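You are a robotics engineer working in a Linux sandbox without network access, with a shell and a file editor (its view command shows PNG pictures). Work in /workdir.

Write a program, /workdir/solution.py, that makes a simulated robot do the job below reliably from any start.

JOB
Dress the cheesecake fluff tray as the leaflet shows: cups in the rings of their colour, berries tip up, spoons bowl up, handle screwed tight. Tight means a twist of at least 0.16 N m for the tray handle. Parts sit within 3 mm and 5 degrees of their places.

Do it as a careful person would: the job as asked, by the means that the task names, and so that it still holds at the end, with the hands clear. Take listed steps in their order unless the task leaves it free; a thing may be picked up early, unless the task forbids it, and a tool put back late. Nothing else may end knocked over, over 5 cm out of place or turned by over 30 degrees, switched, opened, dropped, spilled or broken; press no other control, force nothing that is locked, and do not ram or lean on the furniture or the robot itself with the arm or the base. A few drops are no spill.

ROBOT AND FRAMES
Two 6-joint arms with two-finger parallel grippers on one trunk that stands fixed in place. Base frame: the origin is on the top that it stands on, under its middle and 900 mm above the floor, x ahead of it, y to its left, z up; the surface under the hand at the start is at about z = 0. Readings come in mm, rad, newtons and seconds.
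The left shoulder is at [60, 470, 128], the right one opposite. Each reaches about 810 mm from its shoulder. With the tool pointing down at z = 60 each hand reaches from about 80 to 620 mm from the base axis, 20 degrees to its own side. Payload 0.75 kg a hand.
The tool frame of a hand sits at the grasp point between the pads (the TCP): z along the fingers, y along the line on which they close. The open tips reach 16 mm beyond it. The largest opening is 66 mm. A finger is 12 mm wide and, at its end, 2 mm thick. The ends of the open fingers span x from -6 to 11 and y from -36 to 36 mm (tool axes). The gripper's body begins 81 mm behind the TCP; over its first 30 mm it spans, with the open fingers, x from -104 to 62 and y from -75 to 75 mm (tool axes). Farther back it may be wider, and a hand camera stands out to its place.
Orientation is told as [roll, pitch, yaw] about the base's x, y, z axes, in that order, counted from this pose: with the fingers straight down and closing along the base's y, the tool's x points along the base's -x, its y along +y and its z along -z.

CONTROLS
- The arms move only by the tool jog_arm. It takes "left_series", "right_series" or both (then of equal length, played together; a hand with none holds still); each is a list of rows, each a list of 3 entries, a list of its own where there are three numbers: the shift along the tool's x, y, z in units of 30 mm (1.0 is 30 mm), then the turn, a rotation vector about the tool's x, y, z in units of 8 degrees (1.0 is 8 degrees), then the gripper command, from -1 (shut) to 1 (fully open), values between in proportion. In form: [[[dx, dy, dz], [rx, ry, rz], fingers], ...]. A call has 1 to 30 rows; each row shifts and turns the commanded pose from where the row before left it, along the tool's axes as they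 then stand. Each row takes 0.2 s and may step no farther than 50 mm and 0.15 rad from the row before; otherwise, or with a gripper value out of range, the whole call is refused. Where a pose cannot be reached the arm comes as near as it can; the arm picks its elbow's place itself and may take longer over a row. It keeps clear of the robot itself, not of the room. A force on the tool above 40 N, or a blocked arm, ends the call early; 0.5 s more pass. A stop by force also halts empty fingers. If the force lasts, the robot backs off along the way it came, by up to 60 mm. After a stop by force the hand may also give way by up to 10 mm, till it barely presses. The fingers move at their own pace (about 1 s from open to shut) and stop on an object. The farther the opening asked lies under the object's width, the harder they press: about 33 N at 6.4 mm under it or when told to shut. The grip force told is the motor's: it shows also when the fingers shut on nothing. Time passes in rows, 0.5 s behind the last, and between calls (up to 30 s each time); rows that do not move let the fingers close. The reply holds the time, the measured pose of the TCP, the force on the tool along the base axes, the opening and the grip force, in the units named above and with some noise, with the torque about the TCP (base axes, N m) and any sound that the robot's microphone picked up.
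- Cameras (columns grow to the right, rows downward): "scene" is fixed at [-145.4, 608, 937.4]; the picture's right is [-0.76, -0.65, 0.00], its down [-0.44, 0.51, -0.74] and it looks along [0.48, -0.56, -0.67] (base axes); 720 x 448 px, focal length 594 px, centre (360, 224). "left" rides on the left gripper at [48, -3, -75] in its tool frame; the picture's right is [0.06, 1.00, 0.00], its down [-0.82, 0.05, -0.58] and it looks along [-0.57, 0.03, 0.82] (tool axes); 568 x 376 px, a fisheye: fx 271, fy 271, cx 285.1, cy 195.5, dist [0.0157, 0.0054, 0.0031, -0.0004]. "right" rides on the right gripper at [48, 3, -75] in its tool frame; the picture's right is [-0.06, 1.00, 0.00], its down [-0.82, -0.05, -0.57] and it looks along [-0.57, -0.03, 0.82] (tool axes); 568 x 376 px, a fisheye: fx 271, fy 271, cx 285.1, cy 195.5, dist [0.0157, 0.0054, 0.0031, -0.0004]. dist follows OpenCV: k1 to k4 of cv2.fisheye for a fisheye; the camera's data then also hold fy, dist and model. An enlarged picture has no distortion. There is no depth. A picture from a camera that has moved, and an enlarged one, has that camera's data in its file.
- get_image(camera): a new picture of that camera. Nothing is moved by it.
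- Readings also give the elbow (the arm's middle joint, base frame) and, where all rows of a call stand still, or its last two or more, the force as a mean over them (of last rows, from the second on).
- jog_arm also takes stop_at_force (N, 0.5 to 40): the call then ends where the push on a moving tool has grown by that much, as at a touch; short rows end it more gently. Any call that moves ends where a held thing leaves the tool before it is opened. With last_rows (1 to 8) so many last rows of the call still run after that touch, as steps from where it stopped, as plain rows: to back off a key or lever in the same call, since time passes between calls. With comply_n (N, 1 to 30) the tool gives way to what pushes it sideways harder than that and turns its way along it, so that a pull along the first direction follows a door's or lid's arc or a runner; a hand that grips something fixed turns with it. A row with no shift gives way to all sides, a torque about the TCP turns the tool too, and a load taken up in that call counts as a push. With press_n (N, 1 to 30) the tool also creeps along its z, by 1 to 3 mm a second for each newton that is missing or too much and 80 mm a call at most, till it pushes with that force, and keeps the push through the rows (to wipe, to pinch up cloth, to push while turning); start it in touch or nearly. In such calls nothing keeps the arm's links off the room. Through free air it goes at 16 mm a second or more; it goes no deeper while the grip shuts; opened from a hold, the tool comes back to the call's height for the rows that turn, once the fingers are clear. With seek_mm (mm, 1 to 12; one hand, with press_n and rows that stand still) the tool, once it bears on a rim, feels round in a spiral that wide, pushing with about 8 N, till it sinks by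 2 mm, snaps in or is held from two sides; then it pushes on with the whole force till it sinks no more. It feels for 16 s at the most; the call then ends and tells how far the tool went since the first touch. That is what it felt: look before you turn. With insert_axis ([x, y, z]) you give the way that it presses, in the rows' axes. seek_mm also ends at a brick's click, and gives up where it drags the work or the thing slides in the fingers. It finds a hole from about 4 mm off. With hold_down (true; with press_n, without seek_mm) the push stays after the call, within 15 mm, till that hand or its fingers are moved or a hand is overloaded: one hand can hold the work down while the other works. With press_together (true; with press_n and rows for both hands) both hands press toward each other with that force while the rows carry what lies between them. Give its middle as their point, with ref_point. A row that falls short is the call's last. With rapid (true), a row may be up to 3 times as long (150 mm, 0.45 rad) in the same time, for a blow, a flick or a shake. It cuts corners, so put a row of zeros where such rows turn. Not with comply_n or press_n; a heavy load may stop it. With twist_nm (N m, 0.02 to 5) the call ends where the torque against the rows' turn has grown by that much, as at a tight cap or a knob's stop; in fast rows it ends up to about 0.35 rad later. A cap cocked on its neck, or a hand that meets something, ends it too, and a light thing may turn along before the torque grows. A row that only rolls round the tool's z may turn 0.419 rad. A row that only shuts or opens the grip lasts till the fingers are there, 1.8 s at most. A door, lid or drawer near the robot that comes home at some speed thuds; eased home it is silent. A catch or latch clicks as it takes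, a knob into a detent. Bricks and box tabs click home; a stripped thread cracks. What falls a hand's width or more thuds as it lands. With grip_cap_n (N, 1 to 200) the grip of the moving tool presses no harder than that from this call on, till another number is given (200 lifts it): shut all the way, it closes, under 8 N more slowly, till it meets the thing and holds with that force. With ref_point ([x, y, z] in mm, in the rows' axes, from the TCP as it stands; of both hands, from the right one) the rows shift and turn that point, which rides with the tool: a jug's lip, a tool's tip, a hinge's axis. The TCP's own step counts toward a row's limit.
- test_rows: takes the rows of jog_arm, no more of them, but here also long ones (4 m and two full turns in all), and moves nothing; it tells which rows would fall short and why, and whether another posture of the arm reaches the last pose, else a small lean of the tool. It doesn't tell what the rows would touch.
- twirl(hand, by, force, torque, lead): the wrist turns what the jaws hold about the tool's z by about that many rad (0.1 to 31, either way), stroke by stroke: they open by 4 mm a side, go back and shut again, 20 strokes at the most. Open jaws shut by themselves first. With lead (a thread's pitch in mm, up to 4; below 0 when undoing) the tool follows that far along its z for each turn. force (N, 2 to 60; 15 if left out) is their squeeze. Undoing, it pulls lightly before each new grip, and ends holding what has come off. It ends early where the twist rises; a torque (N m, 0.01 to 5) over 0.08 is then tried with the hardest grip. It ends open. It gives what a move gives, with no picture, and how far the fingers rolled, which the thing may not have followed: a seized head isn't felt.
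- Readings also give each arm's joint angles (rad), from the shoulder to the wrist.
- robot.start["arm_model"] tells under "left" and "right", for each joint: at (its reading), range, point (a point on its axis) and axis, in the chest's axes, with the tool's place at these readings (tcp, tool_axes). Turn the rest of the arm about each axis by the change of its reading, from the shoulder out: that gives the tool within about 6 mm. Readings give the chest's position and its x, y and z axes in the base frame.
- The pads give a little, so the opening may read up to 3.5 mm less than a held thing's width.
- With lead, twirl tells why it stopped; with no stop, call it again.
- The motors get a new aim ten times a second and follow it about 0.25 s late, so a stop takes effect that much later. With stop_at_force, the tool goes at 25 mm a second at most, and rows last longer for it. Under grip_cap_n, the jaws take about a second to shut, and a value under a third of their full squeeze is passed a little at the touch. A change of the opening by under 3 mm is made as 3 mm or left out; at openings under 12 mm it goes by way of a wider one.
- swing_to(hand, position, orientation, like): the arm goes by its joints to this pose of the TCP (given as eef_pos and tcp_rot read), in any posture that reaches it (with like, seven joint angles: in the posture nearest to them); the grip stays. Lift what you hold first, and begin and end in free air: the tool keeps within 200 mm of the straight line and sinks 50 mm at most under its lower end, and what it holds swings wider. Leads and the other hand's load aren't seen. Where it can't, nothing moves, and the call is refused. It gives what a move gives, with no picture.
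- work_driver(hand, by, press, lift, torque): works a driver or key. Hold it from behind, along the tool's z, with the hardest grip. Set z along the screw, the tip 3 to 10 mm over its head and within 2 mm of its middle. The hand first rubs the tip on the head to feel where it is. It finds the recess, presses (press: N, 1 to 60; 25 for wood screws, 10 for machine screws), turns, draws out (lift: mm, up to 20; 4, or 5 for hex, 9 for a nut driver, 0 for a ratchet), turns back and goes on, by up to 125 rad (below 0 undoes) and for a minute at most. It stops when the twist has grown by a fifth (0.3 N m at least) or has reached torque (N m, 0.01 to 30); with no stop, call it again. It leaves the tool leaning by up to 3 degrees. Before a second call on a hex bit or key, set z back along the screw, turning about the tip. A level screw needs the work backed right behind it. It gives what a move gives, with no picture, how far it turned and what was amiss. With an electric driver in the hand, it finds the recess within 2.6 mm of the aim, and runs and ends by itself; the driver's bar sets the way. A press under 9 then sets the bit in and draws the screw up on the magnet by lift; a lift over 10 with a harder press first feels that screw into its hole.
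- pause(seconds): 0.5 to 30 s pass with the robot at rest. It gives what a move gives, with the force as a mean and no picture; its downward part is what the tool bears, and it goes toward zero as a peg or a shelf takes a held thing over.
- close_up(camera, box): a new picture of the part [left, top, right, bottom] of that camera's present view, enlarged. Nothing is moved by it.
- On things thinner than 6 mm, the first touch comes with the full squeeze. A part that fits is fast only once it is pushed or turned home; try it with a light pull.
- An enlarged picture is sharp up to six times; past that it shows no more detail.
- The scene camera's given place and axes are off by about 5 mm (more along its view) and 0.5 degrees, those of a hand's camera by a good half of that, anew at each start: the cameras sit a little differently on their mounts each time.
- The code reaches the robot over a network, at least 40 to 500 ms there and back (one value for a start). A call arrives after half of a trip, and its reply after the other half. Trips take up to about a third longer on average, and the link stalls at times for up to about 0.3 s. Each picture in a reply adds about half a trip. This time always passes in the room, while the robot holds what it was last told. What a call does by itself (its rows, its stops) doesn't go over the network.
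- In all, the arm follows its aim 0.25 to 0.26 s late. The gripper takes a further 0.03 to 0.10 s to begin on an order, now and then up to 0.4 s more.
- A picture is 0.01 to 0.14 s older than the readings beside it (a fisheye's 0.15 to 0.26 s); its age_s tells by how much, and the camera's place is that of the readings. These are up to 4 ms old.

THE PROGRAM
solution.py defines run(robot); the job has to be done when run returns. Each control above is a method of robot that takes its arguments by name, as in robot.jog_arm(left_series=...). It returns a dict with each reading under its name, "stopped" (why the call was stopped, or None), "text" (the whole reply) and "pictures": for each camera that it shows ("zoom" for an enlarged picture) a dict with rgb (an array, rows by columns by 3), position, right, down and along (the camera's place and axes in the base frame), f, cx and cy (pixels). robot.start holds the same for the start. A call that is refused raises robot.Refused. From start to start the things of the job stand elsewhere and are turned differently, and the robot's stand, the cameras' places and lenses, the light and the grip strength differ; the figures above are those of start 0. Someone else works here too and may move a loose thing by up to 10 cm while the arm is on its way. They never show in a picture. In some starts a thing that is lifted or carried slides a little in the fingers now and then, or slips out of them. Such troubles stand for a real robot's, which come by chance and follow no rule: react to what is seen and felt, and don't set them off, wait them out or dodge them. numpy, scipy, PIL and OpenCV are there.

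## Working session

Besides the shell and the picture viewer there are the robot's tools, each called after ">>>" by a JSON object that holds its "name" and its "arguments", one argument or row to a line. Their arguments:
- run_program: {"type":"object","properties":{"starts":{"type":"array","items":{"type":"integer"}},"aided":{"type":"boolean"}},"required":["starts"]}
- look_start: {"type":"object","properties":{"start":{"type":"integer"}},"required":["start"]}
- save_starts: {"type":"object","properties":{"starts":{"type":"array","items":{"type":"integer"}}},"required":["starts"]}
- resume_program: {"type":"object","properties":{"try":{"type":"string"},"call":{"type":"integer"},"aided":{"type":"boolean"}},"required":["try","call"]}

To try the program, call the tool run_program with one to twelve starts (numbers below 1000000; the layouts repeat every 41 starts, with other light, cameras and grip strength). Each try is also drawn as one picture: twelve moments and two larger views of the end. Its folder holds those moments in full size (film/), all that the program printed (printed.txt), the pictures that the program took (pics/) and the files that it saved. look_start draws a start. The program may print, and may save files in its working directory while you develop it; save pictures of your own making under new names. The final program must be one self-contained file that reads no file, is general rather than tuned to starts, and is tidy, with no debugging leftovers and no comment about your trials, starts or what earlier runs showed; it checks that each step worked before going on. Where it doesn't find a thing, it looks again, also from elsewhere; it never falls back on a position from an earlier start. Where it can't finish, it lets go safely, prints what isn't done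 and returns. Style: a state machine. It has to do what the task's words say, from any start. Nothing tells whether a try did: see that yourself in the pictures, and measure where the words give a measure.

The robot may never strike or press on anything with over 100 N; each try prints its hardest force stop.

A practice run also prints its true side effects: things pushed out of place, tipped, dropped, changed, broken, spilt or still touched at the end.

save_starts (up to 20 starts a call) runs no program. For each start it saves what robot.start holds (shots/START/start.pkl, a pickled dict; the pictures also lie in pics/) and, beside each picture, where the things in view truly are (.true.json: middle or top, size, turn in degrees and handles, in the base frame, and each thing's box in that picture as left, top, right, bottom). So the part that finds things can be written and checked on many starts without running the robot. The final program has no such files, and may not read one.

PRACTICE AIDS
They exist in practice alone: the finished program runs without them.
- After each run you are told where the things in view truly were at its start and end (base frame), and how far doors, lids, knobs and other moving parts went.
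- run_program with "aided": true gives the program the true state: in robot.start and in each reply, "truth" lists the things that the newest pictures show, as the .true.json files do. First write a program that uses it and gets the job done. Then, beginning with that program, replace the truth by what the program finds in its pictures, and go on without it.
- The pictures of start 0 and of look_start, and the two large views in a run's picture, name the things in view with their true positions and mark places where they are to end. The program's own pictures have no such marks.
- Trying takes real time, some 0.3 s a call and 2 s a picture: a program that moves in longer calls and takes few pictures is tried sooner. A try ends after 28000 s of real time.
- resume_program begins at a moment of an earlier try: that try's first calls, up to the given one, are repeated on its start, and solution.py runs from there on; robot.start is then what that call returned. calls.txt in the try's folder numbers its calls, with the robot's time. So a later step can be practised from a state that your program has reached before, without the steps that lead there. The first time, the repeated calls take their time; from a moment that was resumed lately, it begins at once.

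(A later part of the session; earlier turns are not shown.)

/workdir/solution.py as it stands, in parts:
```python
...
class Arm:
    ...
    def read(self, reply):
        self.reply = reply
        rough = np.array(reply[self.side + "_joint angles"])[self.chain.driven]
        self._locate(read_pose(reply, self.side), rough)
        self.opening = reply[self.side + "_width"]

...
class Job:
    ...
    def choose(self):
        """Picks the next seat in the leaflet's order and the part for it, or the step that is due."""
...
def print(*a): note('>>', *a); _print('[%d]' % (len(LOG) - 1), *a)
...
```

```bash
cd /workdir && bash dev/build.sh && bash dev/p.sh dev/lint.py && sed -n 1,32p solution.py && grep -n -i "start [0-9]\|trial\|debug\|truth\|earlier\|open(\|pickle\|TODO" solution.py | head; sed -n 560,880p src/70_job.py
```

```text
undefined set()
unused [] []
attrs? set()
long []
from contextlib import suppress
from copy import copy
from itertools import combinations, islice, product

import cv2
import numpy as np
from scipy.linalg import block_diag
from scipy.ndimage import gaussian_filter, gaussian_filter1d, maximum_filter, minimum_filter
from scipy.optimize import linear_sum_assignment
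from scipy.spatial.distance import cdist
from scipy.spatial.transform import Rotation

UP = np.array([0.0, 0.0, 1.0])
HAND_DOWN = np.diag([-1.0, 1.0, -1.0])


class Trouble(Exception):
    """A step did not work and cannot be put right where it stands."""


class OutOfReach(Trouble):
    """An arm cannot get to a pose."""


class TrayMoved(Trouble):
    """The tray is not seen where it is believed to be."""


# ---------------------------------------------------------------- geometry

def rot(vector):
    return cv2.Rodrigues(np.asarray(vector, float))[0]
937:    TRIALS = 2500
963:            steps = random.normal(size=(self.TRIALS, 6)) @ np.linalg.cholesky(scatter).T
964:            twists = np.vstack([twists, twists[np.arange(self.TRIALS) % len(twists)] + steps])
1761:    def is_open(self, seat, part):
2061:                     if seat.kind is kind and table.is_open(seat, part) and (seat, part) not in self.barred
2201:            stuck = all((seat, part) in self.barred for seat in table.seats if table.is_open(seat, part))
2585:            if table.is_open(seat, part) and not part.tipped and np.linalg.norm(pose[:3, 3] - table.spot(seat)) < 8:
    def check(self):
        """Looks whether the part sits as it should; if not it is taken up again."""
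        part, seat = self.part, self.seat
        wide = part.arm.look()
        view = wide if isinstance(part, Cup) else self.picture_of(part.pose)
        score, _ = self.judge(seat, [view.moved(invert(self.sight_seat(seat, wide)))], bool(part.stand))
        if score < part.sure or isinstance(part, Berry) and not seat.done:
            self.lose(part)
        self.tray_confirmed = False
        return self.choose

    def judge(self, seat, views, closely):
        """Notes whether pictures in the tray's frame show a seat's part well placed.

        Gives the score of its fit and how much of it the pictures should show.
        """
        part, table = seat.part, self.table
        place, others = table.seated(seat, part.pose), table.solids(part)
        pose = likeliest(views, part.shape, part.rests(place), others, 1.2)
        pose, score, shown = observe(views, [(part.shape, pose)], pose, covariance(*part.play), others, (0.4, 0.001))
        if score > part.sure:
            offset, standing = part.offset(pose, upright(place)), lean(pose) < np.radians(4.2)
            seat.mark(offset, (part.tolerance if closely else 7.0) * standing, closely and standing)
            if not part.stand and (closely or not seat.done):
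                part.pose = upright(pose) if standing else pose
            if part.stand and not seat.done:
                seat.bias = np.clip(seat.bias + 0.5 * unit(offset), -1.2, 1.2)
        return score, shown

    def inspect(self):
        """Looks the whole tray over from both sides, and reopens the seats whose parts do not sit right."""
        table, moves, views = self.table, [], {Cup: [], Spoon: [], Handle: []}
        self.inspections += 1
        centre = table.tray[:3, 3]
        spoons = [seat.part for seat in table.seats if seat.part and seat.kind is Spoon]
        for arm in sorted(self.arms, key=lambda arm: span(arm.pose[:3, 3], centre)):
            point = centre + UP * 60 + 30 * unit((arm.chain.shoulder - centre) * [1, 1, 0])
            stations = [(40, 5, 180), (-20, 5, 180)]
            if spoons:
                askew = wrap(2 * (bearing(spoons[0].pose[:3, 1]) - bearing(point - arm.chain.shoulder))) / 2
                stations.append((arm.sign * np.degrees(askew), 45, 230))
            for station in stations:
                view = arm.look() if self.face(arm, point, *station) else None
                seen = table.sight_tray(view, centre, cups=False) if view else None
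                if seen is not None:
                    moves.append(difference(seen @ table.tray, table.tray))
                    views[Cup if station[1] < 45 else Handle].append(view.moved(invert(seen)))
                    views[Spoon] += [arm.look_at(SPOON.corners(spoon.pose), 25).moved(invert(seen))
                                     for spoon in spoons if station[1] == 45]
        if len(views[Cup]) < 2:
            raise TrayMoved("the tray is not where it was")
        views[Berry], views[Handle] = views[Cup], views[Handle] + views[Cup]
        for seat in table.seats:
            if seat.part:
                score, shown = self.judge(seat, views[seat.kind], closely=True)
                if shown > 0.6 and score < 0.75 * seat.kind.sure:
                    self.lose(seat.part)
        self.tight = self.tight and table.screwed_down()
        creep = np.median(moves, 0) * [1, 1, 0, 0, 0, 1]
        if np.linalg.norm(creep[:3]) + TRAY_RADIUS * abs(creep[5]) > 2.5:
            table.move_tray(nudge(table.tray, creep))
        self.unseen.clear()
        return self.view_berries

    def view_berries(self):
        """Looks down on each berry on the tray, to see that its tip is up and that it stands in its cup's middle."""
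        seats = [seat for seat in self.table.seats if seat.kind is Berry and seat.part and seat.rests_on.part]
        for seat in sorted(seats, key=lambda seat: seat.part.middle[1]):
            berry, cup = seat.part, seat.rests_on.part
            offset = standing = None
            for arm in self.by_distance(berry.middle):
                inward = unit((arm.chain.shoulder - berry.middle) * [1, 1, 0])
                if offset is None and any(self.face(arm, berry.middle + back * inward, 115, 0, 170)
                                          for back in range(0, 100, 16)):
                    view = arm.look_at(apply(cup.pose, CUP.radius * around(12) + UP * CUP_RIM), 8)
                    offset, standing = off_middle(view, berry.pose, cup.pose, self.table.solids(berry, cup))
            if standing is False and not seat.examined:
                self.lose(berry)
            elif offset is not None:
                seat.mark(offset, Berry.close_tolerance + 0.1 * berry.attempts + 0.4 * seat.examined)
                seat.examined = seat.done
        return self.choose

    # ---- the handle

    def screw(self):
        """Brings the open hand that best reaches it round the handle's knob."""
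        part, knob = self.part, apply(self.part.pose, UP * self.part.knob)
        self.unseen.add(Handle)
        for arm, tilt in product(self.by_distance(knob), np.radians(part.tilts)):
            if arm.reach(*Cone(arm, knob + 15 * unit(knob - arm.chain.shoulder), tilt)(1, 0.75, 0.5, 0.25, 0)):
                break
        else:
            raise Trouble("no hand can turn the handle")
        part.arm, self.cone = arm, Cone(arm, knob, tilt)
        self.call_in(arm)
        arm.set_opening(part.opening)
        self.go(arm, part.way_in(*self.cone(0.5))[0])
        self.cone.ends, self.engaged = [self.sight_knob(knob)] * 2, True
        arm.move(*part.way_in(*self.cone(0.5))[1:], *self.cone(*np.linspace(0.6, 1, 5)), stride=12)
        return self.swing_back

    def sight_knob(self, knob):
        """Where the working hand's camera sees the knob that is believed to be at this point."""
        part = self.part
        for spread in (2.0, 6.0):
            fit = Fit(part.arm.look(), [(HANDLE, frame(knob - UP * part.knob))], frame(knob),
                      covariance([spread, spread, 2.0], 0.01), self.table.things(part))
            if fit.score > part.sure:
                return fit.pose[:3, 3]
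        raise Trouble("the handle's knob is not between the fingers")

    def swing_back(self):
        """Swings the open hand back round the knob, and sees where that lies at either end of the swing."""
        arm, cone = self.part.arm, self.cone
        moved = self.sight_knob(cone.ends[1]) - cone.ends[1]
        cone.ends = [end + moved for end in cone.ends]
        arm.move(*cone(*np.linspace(0.9, 0, 10)))
        cone.ends[0] = self.sight_knob(cone.ends[0])
        arm.settle(*cone(0), within=(0.7, 0.7, 2.0), tries=3)
        return self.stroke

    def stroke(self):
        """Turns the handle: with a light grip while it runs down its thread, then firmly till it is tight."""
        part, arm, cone = self.part, self.part.arm, self.cone
        self.strokes += 1
        arm.set_opening(0, 8 if self.strokes <= self.LIGHT_STROKES else 200)
        if not 24 < arm.opening < part.widths[1]:
            raise Trouble("the fingers did not close on the handle's knob")
        shares = np.linspace(0, 1, 23)[1:]
        if self.strokes <= self.LIGHT_STROKES:
            arm.move(*cone(*shares), free=False)
        else:
            twists, aim = [], self.TWISTS[min(self.strokes - self.LIGHT_STROKES, len(self.TWISTS)) - 1]
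            for pair in shares.reshape(-1, 2):
                arm.move(*cone(*pair), free=False)
                twists.append(arm.twist())
                self.tight = sum(twists[-3:]) / 3 > aim and len(twists) >= 3
                if self.tight:
                    break
        if self.tight or self.strokes >= self.STROKES:
            self.open_and_withdraw()
            return self.choose
        arm.set_opening(part.opening)
        return self.swing_back

    # ---- when something goes wrong

    def lose(self, part):
        print("The %s is not where it should be." % part.name)
        if part.seat:
            part.seat.vacate()
        part.lost = True

    def search(self):
        """Looks for a part that is not where it was: round that place first, then on and before the whole board."""
        part, table = self.part, self.table
        centres = [table.tray[:3, 3] + [ahead, aside, 0] for ahead in (0, -170) for aside in (0, -260, 260)]
        centres = [part.middle] + sorted(centres, key=lambda centre: span(centre, part.middle))
        centre, reach = centres[part.searches % len(centres)], 190 if part.searches else 150
        centre, part.searches = np.r_[centre[:2], DECK], part.searches + 1
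        arms = self.by_distance(centre)[:1 + (span(centre, table.tray[:3, 3]) < 200)]
        views = [view for arm in arms
                 for view in self.watch(arm, centre, [(45, 18, 260), (0, 5, 260), (-45, 18, 260)])]
        self.roll_call(views)
        for score, pose in table.find_anywhere(part, views, centre, reach)[:3] if views else []:
            if score > 0.7 * part.sure and self.examine(pose):
                self.barred.clear()
                break
        return self.choose

    def examine(self, pose):
        """Takes a closer look for the lost part, or another of its kind, about this pose. Tells if it is there."""
        part, table = self.part, self.table
        middle, views = apply(pose, UP * part.shape.height / 2), []
        for arm in self.by_distance(middle)[:1 + table.on_tray(middle)]:
            views += [arm.look_at(part.shape.corners(pose), 25)
                      for station in ((50, 30, 190), (0, 5, 190), (-45, 30, 190)) if self.face(arm, middle, *station)]
        if isinstance(part, Berry):
            pose = lie_of_berry(views, apply(pose, UP * part.waist), table.solids())
        found = table.rate(type(part), views, [pose], tipped=True)
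        if not found or found[0][0] < part.sure:
            return False
        pose = table.at_rest(part.shape, pose if isinstance(part, Berry) else found[0][1])
        if isinstance(part, Cup):
            hue = tint(views, apply(pose, FLUFF * [0.5, 0.5, 0.8]))
            part = min((cup for cup in table.parts if cup.lost and isinstance(cup, Cup)),
                       key=lambda cup: np.linalg.norm(hue - FLAVOURS[cup.flavour]))
        part.pose, part.lost, part.searches = pose, False, 0
        for seat in table.seats:
            if table.is_open(seat, part) and not part.tipped and np.linalg.norm(pose[:3, 3] - table.spot(seat)) < 8:
                seat.take(part)
                seat.done, seat.examined, part.pose = True, True, table.seated(seat, pose)
                self.unseen.add(seat.kind)
        return True

    def make_room(self):
        """Finds the fewest cups and berries to put aside so that a hand can get at a stray part; else the nearest.

        A fallen part that nothing hems in is looked at anew.
        """
        part, table = self.part, self.table
        riders = {seat.rests_on.part: [seat.part] for seat in table.seats if seat.rests_on and seat.part}
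        near = [other for other in table.parts if other.stands_alone and not (other is part or other.lost)
                and span(other.middle, part.middle) < 120]
        loads = [riders.get(other, []) + [other] for other in sorted(near, key=lambda p: span(p.middle, part.middle))]
        groups = [sum(some, []) for count in range(4) for some in combinations(loads[:6], count)]
        for group, part.opening, arm in product(groups, part.openings, self.arms):
            if next(self.takes(arm, table.room(part, *group)), None) is not None:
                break
        else:
            group = sum(loads[:2], []) * table.on_tray(part.middle)
        self.errands = list(dict.fromkeys(group)) + [part] if group else []
        part.lost = part.tipped and not group
        part.attempts += bool(group or part.lost)
        return self.choose

    def locate_tray(self):
        """Finds the tray anew with a free hand."""
        table = self.table
        arms = self.arms if self.held is None else [self.other(self.part.arm)]
        centre = table.tray[:3, 3]
        views = self.watch(arms[0], centre, [(20, 15, 280)])
        if not any(table.sight_tray(view, centre, cups=False) is not None for view in views):
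            table.move_tray(turned_like(self.find_tray(arms), table.tray))
        self.tray_confirmed = True
        self.barred.clear()
        if self.held is None:
            return self.choose
        self.call_in(self.part.arm)
        self.goal = frame(table.spot(self.seat), self.goal[:3, :3])
        return self.carry

    def replan(self):
        """Finds a way into the seat that suits how the part now sits in the fingers; failing that it is put down."""
        arm, grasp, self.replans = self.part.arm, invert(self.held), self.replans + 1
        goal = self.seat and self.best_goal(arm, grasp, self.seat, self.seated_goals(arm, grasp))
        if goal is None or self.replans > 2:
            return self.set_aside if self.seat else self.let_go
        self.goal = goal
        return self.carry

    def set_aside(self):
        """Finds a free place on the board for the part in the hand; a slim one that stood goes back where it was."""
        part, grasp, goal = self.part, invert(self.held), self.part.pose
        if part.stands_alone or part.tipped:
            goals = self.standing_goals if part.stands_alone else self.lying_goals
            goal = self.best_goal(part.arm, grasp, None, goals(part.arm, grasp))
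        if goal is None:
            return self.let_go
        self.seat, self.goal = None, goal
        return self.carry

    def let_go(self):
        """Lowers the part straight down till it rests on something, and leaves it to be looked at anew."""
        part, arm = self.part, self.part.arm
        self.goal = arm.pose @ self.held
        drop = part.shape.corners(self.goal)[:, 2].min() - self.table.ground(self.goal[:3, 3])
        with suppress(Trouble):
            for height in np.r_[np.arange(-5, -drop, -5), -drop - 1.5]:
                if not self.holds() or self.sink_to(height) > 3.2:
                    break
        part.pose, part.lost = arm.pose @ self.held, True
        self.open_and_withdraw()
        return self.choose

    def recover(self):
        """Backs away from whatever went wrong, and tries again."""
        if self.part is None:
            return self.survey if self.surveys < self.SURVEYS else self.choose if self.table else self.finish
        part, arm, trouble = self.part, self.part.arm, self.troubles[-1]
        if self.holds():
            part.attempts += 1
            if part.attempts > self.ATTEMPTS + 3:
                return self.let_go
            arm.move(shifted(arm.pose, UP * 15), stride=10, free=False)
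            if self.seat and part.attempts > self.ATTEMPTS:
                return self.set_aside
            return {TrayMoved: self.locate_tray, OutOfReach: self.replan}.get(trouble, self.carry)
        at_tray = ((self.engaged or isinstance(part, Handle))
                   and span(arm.pose[:3, 3], self.table.tray[:3, 3]) < TRAY_RADIUS + part.shape.height)
        if self.held is not None:
            now = arm.pose @ self.held
            back = (part.pose[:3, 3] - now[:3, 3]) * [1, 1, 0]
            part.pose, part.lost = shifted(now, unit(back) * min(60, np.linalg.norm(back))), True
        if self.engaged:
            self.open_and_withdraw()
        if trouble is TrayMoved:
            return self.locate_tray
        return self.inspect if at_tray and self.inspections < self.INSPECTIONS else self.choose

    def finish(self):
        """Lets go of anything still held and takes the hands clear."""
        with suppress(Trouble):
            if self.held is not None:
                self.let_go()
            elif self.engaged:
                self.open_and_withdraw()
        for arm in self.arms:
            with suppress(Trouble):
                self.park(arm)

    def report(self):
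        seats = self.table.seats if self.table else []
        undone = [str(seat) for seat in seats if not seat.done] + ["tightening the handle"] * (not self.tight)
        print("Not done: %s." % ", ".join(undone if seats else ["anything"]) if undone else "The tray is dressed.")


def run(robot):
    Job(robot).run()
```

```bash
cd /workdir && cat dev/build.sh && head -5 src/10_geometry.py && sed -n 925,945p solution.py
```

```text
#!/bin/bash
# build.sh [extra files]  -> solution.py ; also dev/sol.py (library without extras)
cd /workdir; cat src/[0-9]*.py > dev/sol.py; cat src/[0-9]*.py "$@" > solution.py; python3 -m py_compile solution.py && rm -rf __pycache__
from contextlib import suppress
from copy import copy
from itertools import combinations, islice, product

import cv2
    """The covariance of a twist with these standard deviations along and about the given axes."""
    basis = np.kron(np.eye(2), axes) * np.r_[np.broadcast_to(shift, 3), np.broadcast_to(turn, 3)]
    return basis @ basis.T + 1e-10 * np.eye(6)


class Fit:
    """Where a picture shows rigid parts (shape, pose) that are expected, with some doubt, to stand about pose.

    Holds the pose found, the information on it, the share of the outline that is in view
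    (shown) and the share of that which the picture bears out (score).
    """

    TRIALS = 2500

    def __init__(self, view, parts, pose, doubt, others=()):
        self.view, self.expected, self.others = view, pose, others
        self.parts = [(shape, invert(pose) @ place) for shape, place in parts]
        self.stiffness = np.linalg.inv(doubt)
        self.pose, self.information, self.score, self.shown = pose, np.zeros((6, 6)), 0.0, 0.0
        roughness = view.scale(pose[:3, 3]) * parts[0][0].roughness
        self.grain, self.play = max(1.0, roughness), roughness if parts[0][0].red else 0.1
```

```bash
cd /workdir && sed -i 's/TRIALS/SAMPLES/g' src/*.py && python3 - <<'E'
p='src/10_geometry.py'; s=open(p).read()
doc='''"""Dresses the cheesecake fluff tray: cups, then spoons, then berries, then the handle, screwed tight.

The hand cameras find the tray, on which both arms are calibrated, and the parts, by fitting their shapes to
the pictures. Class Job is the state machine:

    survey -> choose -> glance -> approach -> grip -> carry -> lower -> touch_down -> release -> check -> choose
    choose -> inspect -> view_berries -> choose
    choose -> screw -> swing_back <-> stroke -> choose -> finish

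Whatever goes wrong leads through recover, search, make_room, locate_tray, replan, set_aside or let_go back to
choose. Poses are 4 x 4 matrices in the base frame and in mm, unless another frame is named.
"""
'''
open(p,'w').write(doc+s)
E
bash dev/build.sh && bash dev/p.sh dev/lint.py && cp -r src src_038 && cp solution.py /workdir/dev/solution_038.py && wc solution.py && tail -3 solution.py && python3 -c "import solution; print('ok')"; rm -rf __pycache__
```

```text
undefined set()
unused [] []
attrs? set()
long []
  2716  17453 141963 solution.py

def run(robot):
    Job(robot).run()
ok
```

>>> {"name": "run_program", "arguments": {
  "starts": [228,31,32,33,34,35,36,37,38,39,40],
  "aided": false
}}

```text
start 228: the program ran to its end; ended at 1403 s after 855 calls; force stops 0; side effects: none; picture: runs/038_start228/film.png
truly, at the start (base frame, mm): round serving tray middle [325.0, -10.0, 87.0], turned -90.0 degrees; vanilla fluff cup middle [430.0, 310.0, 98.0], turned -90.0 degrees; strawberry fluff cup middle [335.0, 205.0, 98.0], turned -90.0 degrees; cocoa fluff cup middle [240.0, 310.0, 98.0], turned -90.0 degrees; vanilla fluff cup middle [240.0, 205.0, 98.0], turned -90.0 degrees; strawberry fluff cup middle [335.0, 310.0, 98.0], turned -90.0 degrees; cocoa fluff cup middle [430.0, 205.0, 98.0], turned -90.0 degrees; tasting spoon middle [435.0, -194.0, 116.0], turned -90.0 degrees; tasting spoon middle [435.0, -228.0, 116.0], turned -90.0 degrees; tasting spoon middle [435.0, -262.0, 116.0], turned -90.0 degrees; tasting spoon middle [435.0, -296.0, 116.0], turned -90.0 degrees; tasting spoon middle [435.0, -330.0, 116.0], turned -90.0 degrees; tasting spoon middle [435.0, -364.0, 116.0], turned -90.0 degrees; garnish berry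 middle [345.0, -211.0, 81.0], turned -90.0 degrees; garnish berry middle [345.0, -272.0, 81.0], turned -20.0 degrees; garnish berry middle [345.0, -334.0, 81.0], turned 50.0 degrees
truly, at the end (base frame, mm): round serving tray middle [325.0, -10.0, 87.0], turned -90.0 degrees; vanilla fluff cup middle [326.0, 70.0, 107.0], turned -140.0 degrees; strawberry fluff cup middle [257.0, 30.0, 107.0], turned -120.0 degrees; cocoa fluff cup middle [256.0, -51.0, 107.0], turned -108.0 degrees; vanilla fluff cup middle [325.0, -90.0, 107.0], turned -90.0 degrees; strawberry fluff cup middle [395.0, -50.0, 107.0], turned -130.0 degrees; cocoa fluff cup middle [395.0, 30.0, 107.0], turned -95.0 degrees; tasting spoon middle [273.0, -98.0, 134.0], turned -91.0 degrees; tasting spoon middle [377.0, -98.0, 134.0], turned -90.0 degrees; tasting spoon middle [221.0, -11.0, 134.0], turned -89.0 degrees; tasting spoon middle [429.0, -8.0, 134.0], turned -91.0 degrees; tasting spoon middle [274.0, 82.0, 134.0], turned -90.0 degrees; tasting spoon middle [378.0, 82.0, 134.0], turned -92.0 degrees; garnish berry middle [256.0, -51.0, 150.0], turned -32.0 degrees; garnish berry middle [326.0, -90.0, 150.0], turned -41.0 degrees; garnish berry middle [256.0, 31.0, 150.0], turned 70.0 degrees
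The cup is not where it should be.
In lower: the spoon does not go into its seat.
The berry sits 1.8 mm off.
The tray is dressed.

start 31: the program ran to its end; ended at 1436 s after 943 calls; force stops 0; side effects: none; picture: runs/038_start31/film.png
truly, at the start (base frame, mm): round serving tray middle [325.0, -10.0, 87.0], turned -90.0 degrees; vanilla fluff cup middle [430.0, 310.0, 98.0], turned -90.0 degrees; strawberry fluff cup middle [335.0, 205.0, 98.0], turned -90.0 degrees; cocoa fluff cup middle [240.0, 310.0, 98.0], turned -90.0 degrees; vanilla fluff cup middle [240.0, 205.0, 98.0], turned -90.0 degrees; strawberry fluff cup middle [335.0, 310.0, 98.0], turned -90.0 degrees; cocoa fluff cup middle [430.0, 205.0, 98.0], turned -90.0 degrees; tasting spoon middle [435.0, -194.0, 116.0], turned -90.0 degrees; tasting spoon middle [435.0, -228.0, 116.0], turned -90.0 degrees; tasting spoon middle [435.0, -262.0, 116.0], turned -90.0 degrees; tasting spoon middle [435.0, -296.0, 116.0], turned -90.0 degrees; tasting spoon middle [435.0, -330.0, 116.0], turned -90.0 degrees; tasting spoon middle [435.0, -364.0, 116.0], turned -90.0 degrees; garnish berry middle [345.0, -211.0, 81.0], turned -90.0 degrees; garnish berry middle [345.0, -272.0, 81.0], turned -20.0 degrees; garnish berry middle [345.0, -334.0, 81.0], turned 50.0 degrees
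truly, at the end (base frame, mm): round serving tray middle [325.0, -10.0, 87.0], turned -90.0 degrees; vanilla fluff cup middle [326.0, 70.0, 107.0], turned -141.0 degrees; strawberry fluff cup middle [256.0, 30.0, 107.0], turned -122.0 degrees; cocoa fluff cup middle [257.0, -50.0, 107.0], turned -120.0 degrees; vanilla fluff cup middle [325.0, -89.0, 107.0], turned -100.0 degrees; strawberry fluff cup middle [395.0, -51.0, 107.0], turned -131.0 degrees; cocoa fluff cup middle [395.0, 30.0, 107.0], turned -100.0 degrees; tasting spoon middle [272.0, -101.0, 134.0], turned -90.0 degrees; tasting spoon middle [222.0, -12.0, 134.0], turned -90.0 degrees; tasting spoon middle [378.0, -101.0, 134.0], turned -90.0 degrees; tasting spoon middle [274.0, 83.0, 134.0], turned -89.0 degrees; tasting spoon middle [429.0, -8.0, 134.0], turned -90.0 degrees; tasting spoon middle [378.0, 78.0, 134.0], turned -90.0 degrees; garnish berry middle [325.0, -89.0, 150.0], turned -122.0 degrees; garnish berry middle [257.0, -51.0, 150.0], turned 50.0 degrees; garnish berry middle [394.0, -51.0, 150.0], turned 89.0 degrees
The spoon sits 3.1 mm off.
The spoon sits 2.5 mm off.
The berry sits 2.1 mm off.
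The berry sits 2.1 mm off.
The berry sits 1.8 mm off.
The tray is dressed.

start 32: the program ran to its end; ended at 1529 s after 975 calls; force stops 0; side effects: none; picture: runs/038_start32/film.png
truly, at the start (base frame, mm): round serving tray middle [325.0, 40.0, 87.0], turned -90.0 degrees; vanilla fluff cup middle [430.0, 360.0, 98.0], turned -90.0 degrees; strawberry fluff cup middle [335.0, 255.0, 98.0], turned -90.0 degrees; cocoa fluff cup middle [240.0, 360.0, 98.0], turned -90.0 degrees; vanilla fluff cup middle [240.0, 255.0, 98.0], turned -90.0 degrees; strawberry fluff cup middle [335.0, 360.0, 98.0], turned -90.0 degrees; cocoa fluff cup middle [430.0, 255.0, 98.0], turned -90.0 degrees; tasting spoon middle [435.0, -144.0, 116.0], turned -90.0 degrees; tasting spoon middle [435.0, -178.0, 116.0], turned -90.0 degrees; tasting spoon middle [435.0, -212.0, 116.0], turned -90.0 degrees; tasting spoon middle [435.0, -246.0, 116.0], turned -90.0 degrees; tasting spoon middle [435.0, -280.0, 116.0], turned -90.0 degrees; tasting spoon middle [435.0, -314.0, 116.0], turned -90.0 degrees; garnish berry middle [345.0, -161.0, 81.0], turned -90.0 degrees; garnish berry middle [346.0, -222.0, 81.0], turned -20.0 degrees; garnish berry middle [345.0, -284.0, 81.0], turned 50.0 degrees
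truly, at the end (base frame, mm): round serving tray middle [325.0, 41.0, 87.0], turned -90.0 degrees; vanilla fluff cup middle [326.0, 120.0, 107.0], turned -116.0 degrees; strawberry fluff cup middle [256.0, 82.0, 107.0], turned -101.0 degrees; cocoa fluff cup middle [394.0, 81.0, 107.0], turned -100.0 degrees; vanilla fluff cup middle [325.0, -39.0, 107.0], turned -90.0 degrees; strawberry fluff cup middle [395.0, 1.0, 107.0], turned -120.0 degrees; cocoa fluff cup middle [256.0, 2.0, 107.0], turned -130.0 degrees; tasting spoon middle [273.0, -46.0, 134.0], turned -91.0 degrees; tasting spoon middle [377.0, -47.0, 134.0], turned -92.0 degrees; tasting spoon middle [221.0, 44.0, 134.0], turned -89.0 degrees; tasting spoon middle [429.0, 43.0, 134.0], turned -91.0 degrees; tasting spoon middle [273.0, 134.0, 134.0], turned -90.0 degrees; tasting spoon middle [376.0, 132.0, 134.0], turned -89.0 degrees; garnish berry middle [325.0, -39.0, 150.0], turned -130.0 degrees; garnish berry middle [396.0, 0.0, 150.0], turned -1.0 degrees; garnish berry middle [255.0, 83.0, 150.0], turned 70.0 degrees
The berry sits 3.0 mm off.
The berry sits 2.2 mm off.
The berry sits 2.2 mm off.
The berry sits 2.4 mm off.
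The berry sits 2.4 mm off.
The tray is dressed.

start 33: the program ran to its end; ended at 1502 s after 1200 calls; force stops 0; side effects: none; picture: runs/038_start33/film.png
truly, at the start (base frame, mm): round serving tray middle [325.0, -10.0, 87.0], turned -90.0 degrees; vanilla fluff cup middle [430.0, 310.0, 98.0], turned -90.0 degrees; strawberry fluff cup middle [335.0, 205.0, 98.0], turned -90.0 degrees; cocoa fluff cup middle [240.0, 310.0, 98.0], turned -90.0 degrees; vanilla fluff cup middle [240.0, 205.0, 98.0], turned -90.0 degrees; strawberry fluff cup middle [335.0, 310.0, 98.0], turned -90.0 degrees; cocoa fluff cup middle [430.0, 205.0, 98.0], turned -90.0 degrees; tasting spoon middle [435.0, -194.0, 116.0], turned -90.0 degrees; tasting spoon middle [435.0, -228.0, 116.0], turned -90.0 degrees; tasting spoon middle [435.0, -262.0, 116.0], turned -90.0 degrees; tasting spoon middle [435.0, -296.0, 116.0], turned -90.0 degrees; tasting spoon middle [435.0, -330.0, 116.0], turned -90.0 degrees; tasting spoon middle [435.0, -364.0, 116.0], turned -90.0 degrees; garnish berry middle [345.0, -211.0, 81.0], turned -90.0 degrees; garnish berry middle [345.0, -272.0, 81.0], turned -20.0 degrees; garnish berry middle [345.0, -334.0, 81.0], turned 50.0 degrees
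truly, at the end (base frame, mm): round serving tray middle [323.0, -11.0, 87.0], turned -90.0 degrees; vanilla fluff cup middle [324.0, 68.0, 107.0], turned -140.0 degrees; strawberry fluff cup middle [254.0, 29.0, 107.0], turned -120.0 degrees; cocoa fluff cup middle [255.0, -52.0, 107.0], turned -120.0 degrees; vanilla fluff cup middle [323.0, -91.0, 107.0], turned -90.0 degrees; strawberry fluff cup middle [392.0, -51.0, 107.0], turned -130.0 degrees; cocoa fluff cup middle [393.0, 27.0, 107.0], turned -100.0 degrees; tasting spoon middle [271.0, -99.0, 134.0], turned -91.0 degrees; tasting spoon middle [375.0, -99.0, 134.0], turned -90.0 degrees; tasting spoon middle [219.0, -9.0, 134.0], turned -90.0 degrees; tasting spoon middle [427.0, -10.0, 134.0], turned -91.0 degrees; tasting spoon middle [272.0, 81.0, 134.0], turned -87.0 degrees; tasting spoon middle [376.0, 81.0, 134.0], turned -91.0 degrees; garnish berry middle [323.0, -92.0, 150.0], turned -123.0 degrees; garnish berry middle [255.0, -51.0, 150.0], turned 50.0 degrees; garnish berry middle [253.0, 30.0, 150.0], turned 70.0 degrees
The spoon sits 2.6 mm off.
The berry sits 1.9 mm off.
The berry sits 2.9 mm off.
The berry sits 2.3 mm off.
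The berry sits 1.7 mm off.
The spoon sits 4.1 mm off.
The tray is dressed.

start 34: the program ran to its end; ended at 1685 s after 1097 calls; force stops 0; side effects: none; picture: runs/038_start34/film.png
truly, at the start (base frame, mm): round serving tray middle [325.0, -10.0, 87.0], turned -90.0 degrees; vanilla fluff cup middle [430.0, 310.0, 98.0], turned -90.0 degrees; strawberry fluff cup middle [335.0, 205.0, 98.0], turned -90.0 degrees; cocoa fluff cup middle [240.0, 310.0, 98.0], turned -90.0 degrees; vanilla fluff cup middle [240.0, 205.0, 98.0], turned -90.0 degrees; strawberry fluff cup middle [335.0, 310.0, 98.0], turned -90.0 degrees; cocoa fluff cup middle [430.0, 205.0, 98.0], turned -90.0 degrees; tasting spoon middle [435.0, -194.0, 116.0], turned -90.0 degrees; tasting spoon middle [435.0, -228.0, 116.0], turned -90.0 degrees; tasting spoon middle [435.0, -262.0, 116.0], turned -90.0 degrees; tasting spoon middle [435.0, -296.0, 116.0], turned -90.0 degrees; tasting spoon middle [435.0, -330.0, 116.0], turned -90.0 degrees; tasting spoon middle [435.0, -364.0, 116.0], turned -90.0 degrees; garnish berry middle [345.0, -211.0, 81.0], turned -90.0 degrees; garnish berry middle [345.0, -272.0, 81.0], turned -20.0 degrees; garnish berry middle [345.0, -334.0, 81.0], turned 50.0 degrees
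truly, at the end (base frame, mm): round serving tray middle [327.0, -8.0, 87.0], turned -90.0 degrees; vanilla fluff cup middle [327.0, 71.0, 107.0], turned -141.0 degrees; strawberry fluff cup middle [258.0, 32.0, 107.0], turned -121.0 degrees; cocoa fluff cup middle [257.0, -49.0, 107.0], turned -110.0 degrees; vanilla fluff cup middle [326.0, -87.0, 107.0], turned -90.0 degrees; strawberry fluff cup middle [396.0, -49.0, 107.0], turned -130.0 degrees; cocoa fluff cup middle [396.0, 32.0, 107.0], turned -100.0 degrees; tasting spoon middle [275.0, -98.0, 134.0], turned -92.0 degrees; tasting spoon middle [379.0, -97.0, 134.0], turned -92.0 degrees; tasting spoon middle [223.0, -6.0, 134.0], turned -92.0 degrees; tasting spoon middle [432.0, -7.0, 134.0], turned -92.0 degrees; tasting spoon middle [275.0, 85.0, 134.0], turned -92.0 degrees; tasting spoon middle [379.0, 84.0, 134.0], turned -91.0 degrees; garnish berry middle [327.0, -88.0, 150.0], turned -121.0 degrees; garnish berry middle [257.0, -47.0, 150.0], turned 50.0 degrees; garnish berry middle [258.0, 33.0, 150.0], turned 69.0 degrees
The spoon sits 3.9 mm off.
The berry sits 2.7 mm off.
The berry sits 1.6 mm off.
The spoon sits 0.4 mm off.
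The berry sits 2.1 mm off.
The tray is dressed.

start 35: the program ran to its end; ended at 1788 s after 1091 calls; force stops 0; side effects: none; picture: runs/038_start35/film.png
truly, at the start (base frame, mm): round serving tray middle [325.0, -10.0, 87.0], turned -90.0 degrees; vanilla fluff cup middle [430.0, 310.0, 98.0], turned -90.0 degrees; strawberry fluff cup middle [335.0, 205.0, 98.0], turned -90.0 degrees; cocoa fluff cup middle [240.0, 310.0, 98.0], turned -90.0 degrees; vanilla fluff cup middle [240.0, 205.0, 98.0], turned -90.0 degrees; strawberry fluff cup middle [335.0, 310.0, 98.0], turned -90.0 degrees; cocoa fluff cup middle [430.0, 205.0, 98.0], turned -90.0 degrees; tasting spoon middle [435.0, -194.0, 116.0], turned -90.0 degrees; tasting spoon middle [435.0, -228.0, 116.0], turned -90.0 degrees; tasting spoon middle [435.0, -262.0, 116.0], turned -90.0 degrees; tasting spoon middle [435.0, -296.0, 116.0], turned -90.0 degrees; tasting spoon middle [435.0, -330.0, 116.0], turned -90.0 degrees; tasting spoon middle [435.0, -364.0, 116.0], turned -90.0 degrees; garnish berry middle [345.0, -211.0, 81.0], turned -90.0 degrees; garnish berry middle [345.0, -272.0, 81.0], turned -20.0 degrees; garnish berry middle [345.0, -334.0, 81.0], turned 50.0 degrees
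truly, at the end (base frame, mm): round serving tray middle [325.0, -10.0, 87.0], turned -90.0 degrees; vanilla fluff cup middle [326.0, 69.0, 107.0], turned -141.0 degrees; strawberry fluff cup middle [256.0, 31.0, 107.0], turned -121.0 degrees; cocoa fluff cup middle [255.0, -49.0, 107.0], turned -110.0 degrees; vanilla fluff cup middle [325.0, -91.0, 107.0], turned -96.0 degrees; strawberry fluff cup middle [394.0, -50.0, 107.0], turned -127.0 degrees; cocoa fluff cup middle [395.0, 30.0, 107.0], turned -101.0 degrees; tasting spoon middle [273.0, -97.0, 134.0], turned -90.0 degrees; tasting spoon middle [377.0, -98.0, 134.0], turned -92.0 degrees; tasting spoon middle [221.0, -11.0, 134.0], turned -90.0 degrees; tasting spoon middle [429.0, -10.0, 134.0], turned -92.0 degrees; tasting spoon middle [274.0, 82.0, 134.0], turned -91.0 degrees; tasting spoon middle [377.0, 81.0, 134.0], turned -90.0 degrees; garnish berry middle [326.0, -91.0, 150.0], turned -121.0 degrees; garnish berry middle [255.0, -48.0, 150.0], turned 40.0 degrees; garnish berry middle [258.0, 31.0, 150.0], turned 69.0 degrees
The cup is not where it should be.
In carry: the left arm was stopped in row 5 (left hand): the held thing left the tool; the commanded pose is now the measured one.
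The berry sits 2.6 mm off.
The berry sits 2.0 mm off.
The berry sits 1.8 mm off.
The berry sits 1.7 mm off.
The tray is dressed.

start 36: the program ran to its end; ended at 1809 s after 1276 calls; force stops 0; side effects: none; picture: runs/038_start36/film.png
truly, at the start (base frame, mm): round serving tray middle [325.0, 40.0, 87.0], turned -90.0 degrees; vanilla fluff cup middle [430.0, 360.0, 98.0], turned -90.0 degrees; strawberry fluff cup middle [335.0, 255.0, 98.0], turned -90.0 degrees; cocoa fluff cup middle [240.0, 360.0, 98.0], turned -90.0 degrees; vanilla fluff cup middle [240.0, 255.0, 98.0], turned -90.0 degrees; strawberry fluff cup middle [335.0, 360.0, 98.0], turned -90.0 degrees; cocoa fluff cup middle [430.0, 255.0, 98.0], turned -90.0 degrees; tasting spoon middle [435.0, -144.0, 116.0], turned -90.0 degrees; tasting spoon middle [435.0, -178.0, 116.0], turned -90.0 degrees; tasting spoon middle [435.0, -212.0, 116.0], turned -90.0 degrees; tasting spoon middle [435.0, -246.0, 116.0], turned -90.0 degrees; tasting spoon middle [435.0, -280.0, 116.0], turned -90.0 degrees; tasting spoon middle [435.0, -314.0, 116.0], turned -90.0 degrees; garnish berry middle [345.0, -161.0, 81.0], turned -90.0 degrees; garnish berry middle [346.0, -222.0, 81.0], turned -20.0 degrees; garnish berry middle [345.0, -284.0, 81.0], turned 50.0 degrees
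truly, at the end (base frame, mm): round serving tray middle [325.0, 42.0, 87.0], turned -90.0 degrees; vanilla fluff cup middle [325.0, 123.0, 107.0], turned -124.0 degrees; strawberry fluff cup middle [255.0, 82.0, 107.0], turned -100.0 degrees; cocoa fluff cup middle [394.0, 82.0, 107.0], turned -100.0 degrees; vanilla fluff cup middle [325.0, -38.0, 107.0], turned -89.0 degrees; strawberry fluff cup middle [394.0, 1.0, 107.0], turned -119.0 degrees; cocoa fluff cup middle [256.0, 1.0, 107.0], turned -118.0 degrees; tasting spoon middle [273.0, -46.0, 134.0], turned -90.0 degrees; tasting spoon middle [376.0, -50.0, 134.0], turned -91.0 degrees; tasting spoon middle [221.0, 44.0, 134.0], turned -89.0 degrees; tasting spoon middle [428.0, 44.0, 134.0], turned -90.0 degrees; tasting spoon middle [273.0, 133.0, 134.0], turned -90.0 degrees; tasting spoon middle [377.0, 134.0, 134.0], turned -90.0 degrees; garnish berry middle [326.0, -38.0, 150.0], turned -130.0 degrees; garnish berry middle [394.0, 3.0, 150.0], turned 10.0 degrees; garnish berry middle [255.0, 83.0, 150.0], turned 69.0 degrees
In carry: the left arm was stopped in row 8 (left hand): the held thing left the tool; the commanded pose is now the measured one.
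In lower: the cup does not go into its seat.
The spoon sits 3.0 mm off.
The berry sits 2.6 mm off.
The berry sits 3.4 mm off.
The berry sits 2.3 mm off.
The berry sits 4.0 mm off.
The berry sits 2.0 mm off.
The spoon sits 0.2 mm off.
The spoon sits 4.6 mm off.
The tray is dressed.

start 37: the program ran to its end; ended at 2402 s after 1519 calls; force stops 0; side effects: none; picture: runs/038_start37/film.png
truly, at the start (base frame, mm): round serving tray middle [325.0, -10.0, 87.0], turned -90.0 degrees; vanilla fluff cup middle [430.0, 310.0, 98.0], turned -90.0 degrees; strawberry fluff cup middle [335.0, 205.0, 98.0], turned -90.0 degrees; cocoa fluff cup middle [240.0, 310.0, 98.0], turned -90.0 degrees; vanilla fluff cup middle [240.0, 205.0, 98.0], turned -90.0 degrees; strawberry fluff cup middle [335.0, 310.0, 98.0], turned -90.0 degrees; cocoa fluff cup middle [430.0, 205.0, 98.0], turned -90.0 degrees; tasting spoon middle [435.0, -194.0, 116.0], turned -90.0 degrees; tasting spoon middle [435.0, -228.0, 116.0], turned -90.0 degrees; tasting spoon middle [435.0, -262.0, 116.0], turned -90.0 degrees; tasting spoon middle [435.0, -296.0, 116.0], turned -90.0 degrees; tasting spoon middle [435.0, -330.0, 116.0], turned -90.0 degrees; tasting spoon middle [435.0, -364.0, 116.0], turned -90.0 degrees; garnish berry middle [345.0, -211.0, 81.0], turned -90.0 degrees; garnish berry middle [345.0, -272.0, 81.0], turned -20.0 degrees; garnish berry middle [345.0, -334.0, 81.0], turned 50.0 degrees
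truly, at the end (base frame, mm): round serving tray middle [327.0, -8.0, 87.0], turned -90.0 degrees; vanilla fluff cup middle [327.0, 71.0, 107.0], turned -141.0 degrees; strawberry fluff cup middle [257.0, 32.0, 107.0], turned -120.0 degrees; cocoa fluff cup middle [257.0, -47.0, 107.0], turned -110.0 degrees; vanilla fluff cup middle [327.0, -88.0, 107.0], turned -90.0 degrees; strawberry fluff cup middle [395.0, -48.0, 107.0], turned -131.0 degrees; cocoa fluff cup middle [396.0, 32.0, 107.0], turned -100.0 degrees; tasting spoon middle [276.0, -98.0, 134.0], turned -91.0 degrees; tasting spoon middle [379.0, -100.0, 134.0], turned -89.0 degrees; tasting spoon middle [223.0, -5.0, 134.0], turned -90.0 degrees; tasting spoon middle [275.0, 84.0, 134.0], turned -91.0 degrees; tasting spoon middle [431.0, -11.0, 134.0], turned -90.0 degrees; tasting spoon middle [379.0, 84.0, 134.0], turned -90.0 degrees; garnish berry middle [327.0, -89.0, 150.0], turned -109.0 degrees; garnish berry middle [257.0, -46.0, 150.0], turned 50.0 degrees; garnish berry middle [395.0, -48.0, 150.0], turned 90.0 degrees
In lower: the spoon does not go into its seat.
In lower: the spoon does not go into its seat.
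The spoon sits 3.5 mm off.
The spoon sits 5.4 mm off.
The spoon sits 6.0 mm off.
The spoon sits 5.9 mm off.
In lower: the berry does not go into its seat.
The vanilla cup sits 3.9 mm off.
The berry sits 2.6 mm off.
The berry sits 3.2 mm off.
The berry sits 2.7 mm off.
The berry sits 2.3 mm off.
In search: the left arm was short of its aim.
The spoon sits 4.2 mm off.
The berry sits 2.6 mm off.
The berry sits 3.4 mm off.
The berry sits 2.0 mm off.
The berry sits 3.8 mm off.
The berry sits 2.1 mm off.
Not done: vanilla cup.

start 38: the program ran to its end; ended at 1540 s after 938 calls; force stops 0; side effects: none; picture: runs/038_start38/film.png
truly, at the start (base frame, mm): round serving tray middle [325.0, -10.0, 87.0], turned -90.0 degrees; vanilla fluff cup middle [430.0, 310.0, 98.0], turned -90.0 degrees; strawberry fluff cup middle [335.0, 205.0, 98.0], turned -90.0 degrees; cocoa fluff cup middle [240.0, 310.0, 98.0], turned -90.0 degrees; vanilla fluff cup middle [240.0, 205.0, 98.0], turned -90.0 degrees; strawberry fluff cup middle [335.0, 310.0, 98.0], turned -90.0 degrees; cocoa fluff cup middle [430.0, 205.0, 98.0], turned -90.0 degrees; tasting spoon middle [435.0, -194.0, 116.0], turned -90.0 degrees; tasting spoon middle [435.0, -228.0, 116.0], turned -90.0 degrees; tasting spoon middle [435.0, -262.0, 116.0], turned -90.0 degrees; tasting spoon middle [435.0, -296.0, 116.0], turned -90.0 degrees; tasting spoon middle [435.0, -330.0, 116.0], turned -90.0 degrees; tasting spoon middle [435.0, -364.0, 116.0], turned -90.0 degrees; garnish berry middle [345.0, -211.0, 81.0], turned -90.0 degrees; garnish berry middle [345.0, -272.0, 81.0], turned -20.0 degrees; garnish berry middle [345.0, -334.0, 81.0], turned 50.0 degrees
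truly, at the end (base frame, mm): round serving tray middle [326.0, -10.0, 87.0], turned -90.0 degrees; vanilla fluff cup middle [326.0, 69.0, 107.0], turned -140.0 degrees; strawberry fluff cup middle [257.0, 31.0, 107.0], turned -119.0 degrees; cocoa fluff cup middle [258.0, -50.0, 107.0], turned -111.0 degrees; vanilla fluff cup middle [326.0, -89.0, 107.0], turned -90.0 degrees; strawberry fluff cup middle [395.0, -49.0, 107.0], turned -127.0 degrees; cocoa fluff cup middle [396.0, 30.0, 107.0], turned -100.0 degrees; tasting spoon middle [274.0, -98.0, 134.0], turned -91.0 degrees; tasting spoon middle [222.0, -7.0, 134.0], turned -91.0 degrees; tasting spoon middle [378.0, -101.0, 134.0], turned -92.0 degrees; tasting spoon middle [275.0, 82.0, 134.0], turned -92.0 degrees; tasting spoon middle [430.0, -8.0, 134.0], turned -91.0 degrees; tasting spoon middle [379.0, 80.0, 134.0], turned -91.0 degrees; garnish berry middle [257.0, -50.0, 150.0], turned -22.0 degrees; garnish berry middle [328.0, -89.0, 150.0], turned -40.0 degrees; garnish berry middle [396.0, -50.0, 150.0], turned 90.0 degrees
The spoon sits 4.4 mm off.
In lower: the spoon does not go into its seat.
The berry sits 3.1 mm off.
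The berry sits 2.4 mm off.
The tray is dressed.

start 39: the program ran to its end; ended at 1959 s after 1468 calls; force stops 0; side effects: none; picture: runs/038_start39/film.png
truly, at the start (base frame, mm): round serving tray middle [325.0, -10.0, 87.0], turned -90.0 degrees; vanilla fluff cup middle [430.0, 310.0, 98.0], turned -90.0 degrees; strawberry fluff cup middle [335.0, 205.0, 98.0], turned -90.0 degrees; cocoa fluff cup middle [240.0, 310.0, 98.0], turned -90.0 degrees; vanilla fluff cup middle [240.0, 205.0, 98.0], turned -90.0 degrees; strawberry fluff cup middle [335.0, 310.0, 98.0], turned -90.0 degrees; cocoa fluff cup middle [430.0, 205.0, 98.0], turned -90.0 degrees; tasting spoon middle [435.0, -194.0, 116.0], turned -90.0 degrees; tasting spoon middle [435.0, -228.0, 116.0], turned -90.0 degrees; tasting spoon middle [435.0, -262.0, 116.0], turned -90.0 degrees; tasting spoon middle [435.0, -296.0, 116.0], turned -90.0 degrees; tasting spoon middle [435.0, -330.0, 116.0], turned -90.0 degrees; tasting spoon middle [435.0, -364.0, 116.0], turned -90.0 degrees; garnish berry middle [345.0, -211.0, 81.0], turned -90.0 degrees; garnish berry middle [345.0, -272.0, 81.0], turned -20.0 degrees; garnish berry middle [345.0, -334.0, 81.0], turned 50.0 degrees
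truly, at the end (base frame, mm): round serving tray middle [327.0, -9.0, 87.0], turned -90.0 degrees; vanilla fluff cup middle [327.0, 72.0, 107.0], turned -140.0 degrees; strawberry fluff cup middle [257.0, 32.0, 107.0], turned -120.0 degrees; cocoa fluff cup middle [257.0, -48.0, 107.0], turned -110.0 degrees; vanilla fluff cup middle [327.0, -90.0, 107.0], turned -90.0 degrees; strawberry fluff cup middle [396.0, -48.0, 107.0], turned -130.0 degrees; cocoa fluff cup middle [397.0, 31.0, 107.0], turned -100.0 degrees; tasting spoon middle [275.0, -100.0, 134.0], turned -91.0 degrees; tasting spoon middle [379.0, -97.0, 134.0], turned -90.0 degrees; tasting spoon middle [223.0, -6.0, 134.0], turned -89.0 degrees; tasting spoon middle [432.0, -7.0, 134.0], turned -91.0 degrees; tasting spoon middle [275.0, 84.0, 134.0], turned -91.0 degrees; tasting spoon middle [379.0, 79.0, 134.0], turned -91.0 degrees; garnish berry middle [327.0, -89.0, 150.0], turned -121.0 degrees; garnish berry middle [257.0, -47.0, 150.0], turned 51.0 degrees; garnish berry middle [258.0, 32.0, 150.0], turned 70.0 degrees
In lower: the berry does not go into its seat.
The berry sits 2.9 mm off.
The berry sits 1.8 mm off.
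The berry sits 1.7 mm off.
The berry is not where it should be.
The spoon sits 0.5 mm off.
The tray is dressed.

start 40: the program ran to its end; ended at 1509 s after 841 calls; force stops 0; side effects: none; picture: runs/038_start40/film.png
truly, at the start (base frame, mm): round serving tray middle [325.0, -10.0, 87.0], turned -90.0 degrees; vanilla fluff cup middle [430.0, 310.0, 98.0], turned -90.0 degrees; strawberry fluff cup middle [335.0, 205.0, 98.0], turned -90.0 degrees; cocoa fluff cup middle [240.0, 310.0, 98.0], turned -90.0 degrees; vanilla fluff cup middle [240.0, 205.0, 98.0], turned -90.0 degrees; strawberry fluff cup middle [335.0, 310.0, 98.0], turned -90.0 degrees; cocoa fluff cup middle [430.0, 205.0, 98.0], turned -90.0 degrees; tasting spoon middle [435.0, -194.0, 116.0], turned -90.0 degrees; tasting spoon middle [435.0, -228.0, 116.0], turned -90.0 degrees; tasting spoon middle [435.0, -262.0, 116.0], turned -90.0 degrees; tasting spoon middle [435.0, -296.0, 116.0], turned -90.0 degrees; tasting spoon middle [435.0, -330.0, 116.0], turned -90.0 degrees; tasting spoon middle [435.0, -364.0, 116.0], turned -90.0 degrees; garnish berry middle [345.0, -211.0, 81.0], turned -90.0 degrees; garnish berry middle [345.0, -272.0, 81.0], turned -20.0 degrees; garnish berry middle [345.0, -334.0, 81.0], turned 50.0 degrees
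truly, at the end (base frame, mm): round serving tray middle [324.0, -11.0, 87.0], turned -90.0 degrees; vanilla fluff cup middle [325.0, 69.0, 107.0], turned -140.0 degrees; strawberry fluff cup middle [256.0, 30.0, 107.0], turned -120.0 degrees; cocoa fluff cup middle [255.0, -49.0, 107.0], turned -111.0 degrees; vanilla fluff cup middle [324.0, -91.0, 107.0], turned -100.0 degrees; strawberry fluff cup middle [394.0, -51.0, 107.0], turned -130.0 degrees; cocoa fluff cup middle [393.0, 30.0, 107.0], turned -100.0 degrees; tasting spoon middle [272.0, -98.0, 134.0], turned -90.0 degrees; tasting spoon middle [376.0, -99.0, 134.0], turned -90.0 degrees; tasting spoon middle [219.0, -10.0, 134.0], turned -90.0 degrees; tasting spoon middle [428.0, -11.0, 134.0], turned -91.0 degrees; tasting spoon middle [273.0, 78.0, 134.0], turned -90.0 degrees; tasting spoon middle [377.0, 82.0, 134.0], turned -90.0 degrees; garnish berry middle [325.0, -91.0, 150.0], turned -121.0 degrees; garnish berry middle [254.0, -50.0, 150.0], turned 50.0 degrees; garnish berry middle [256.0, 30.0, 150.0], turned 70.0 degrees
The berry sits 2.5 mm off.
The berry sits 2.3 mm off.
The berry sits 4.5 mm off.
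The tray is dressed.
```

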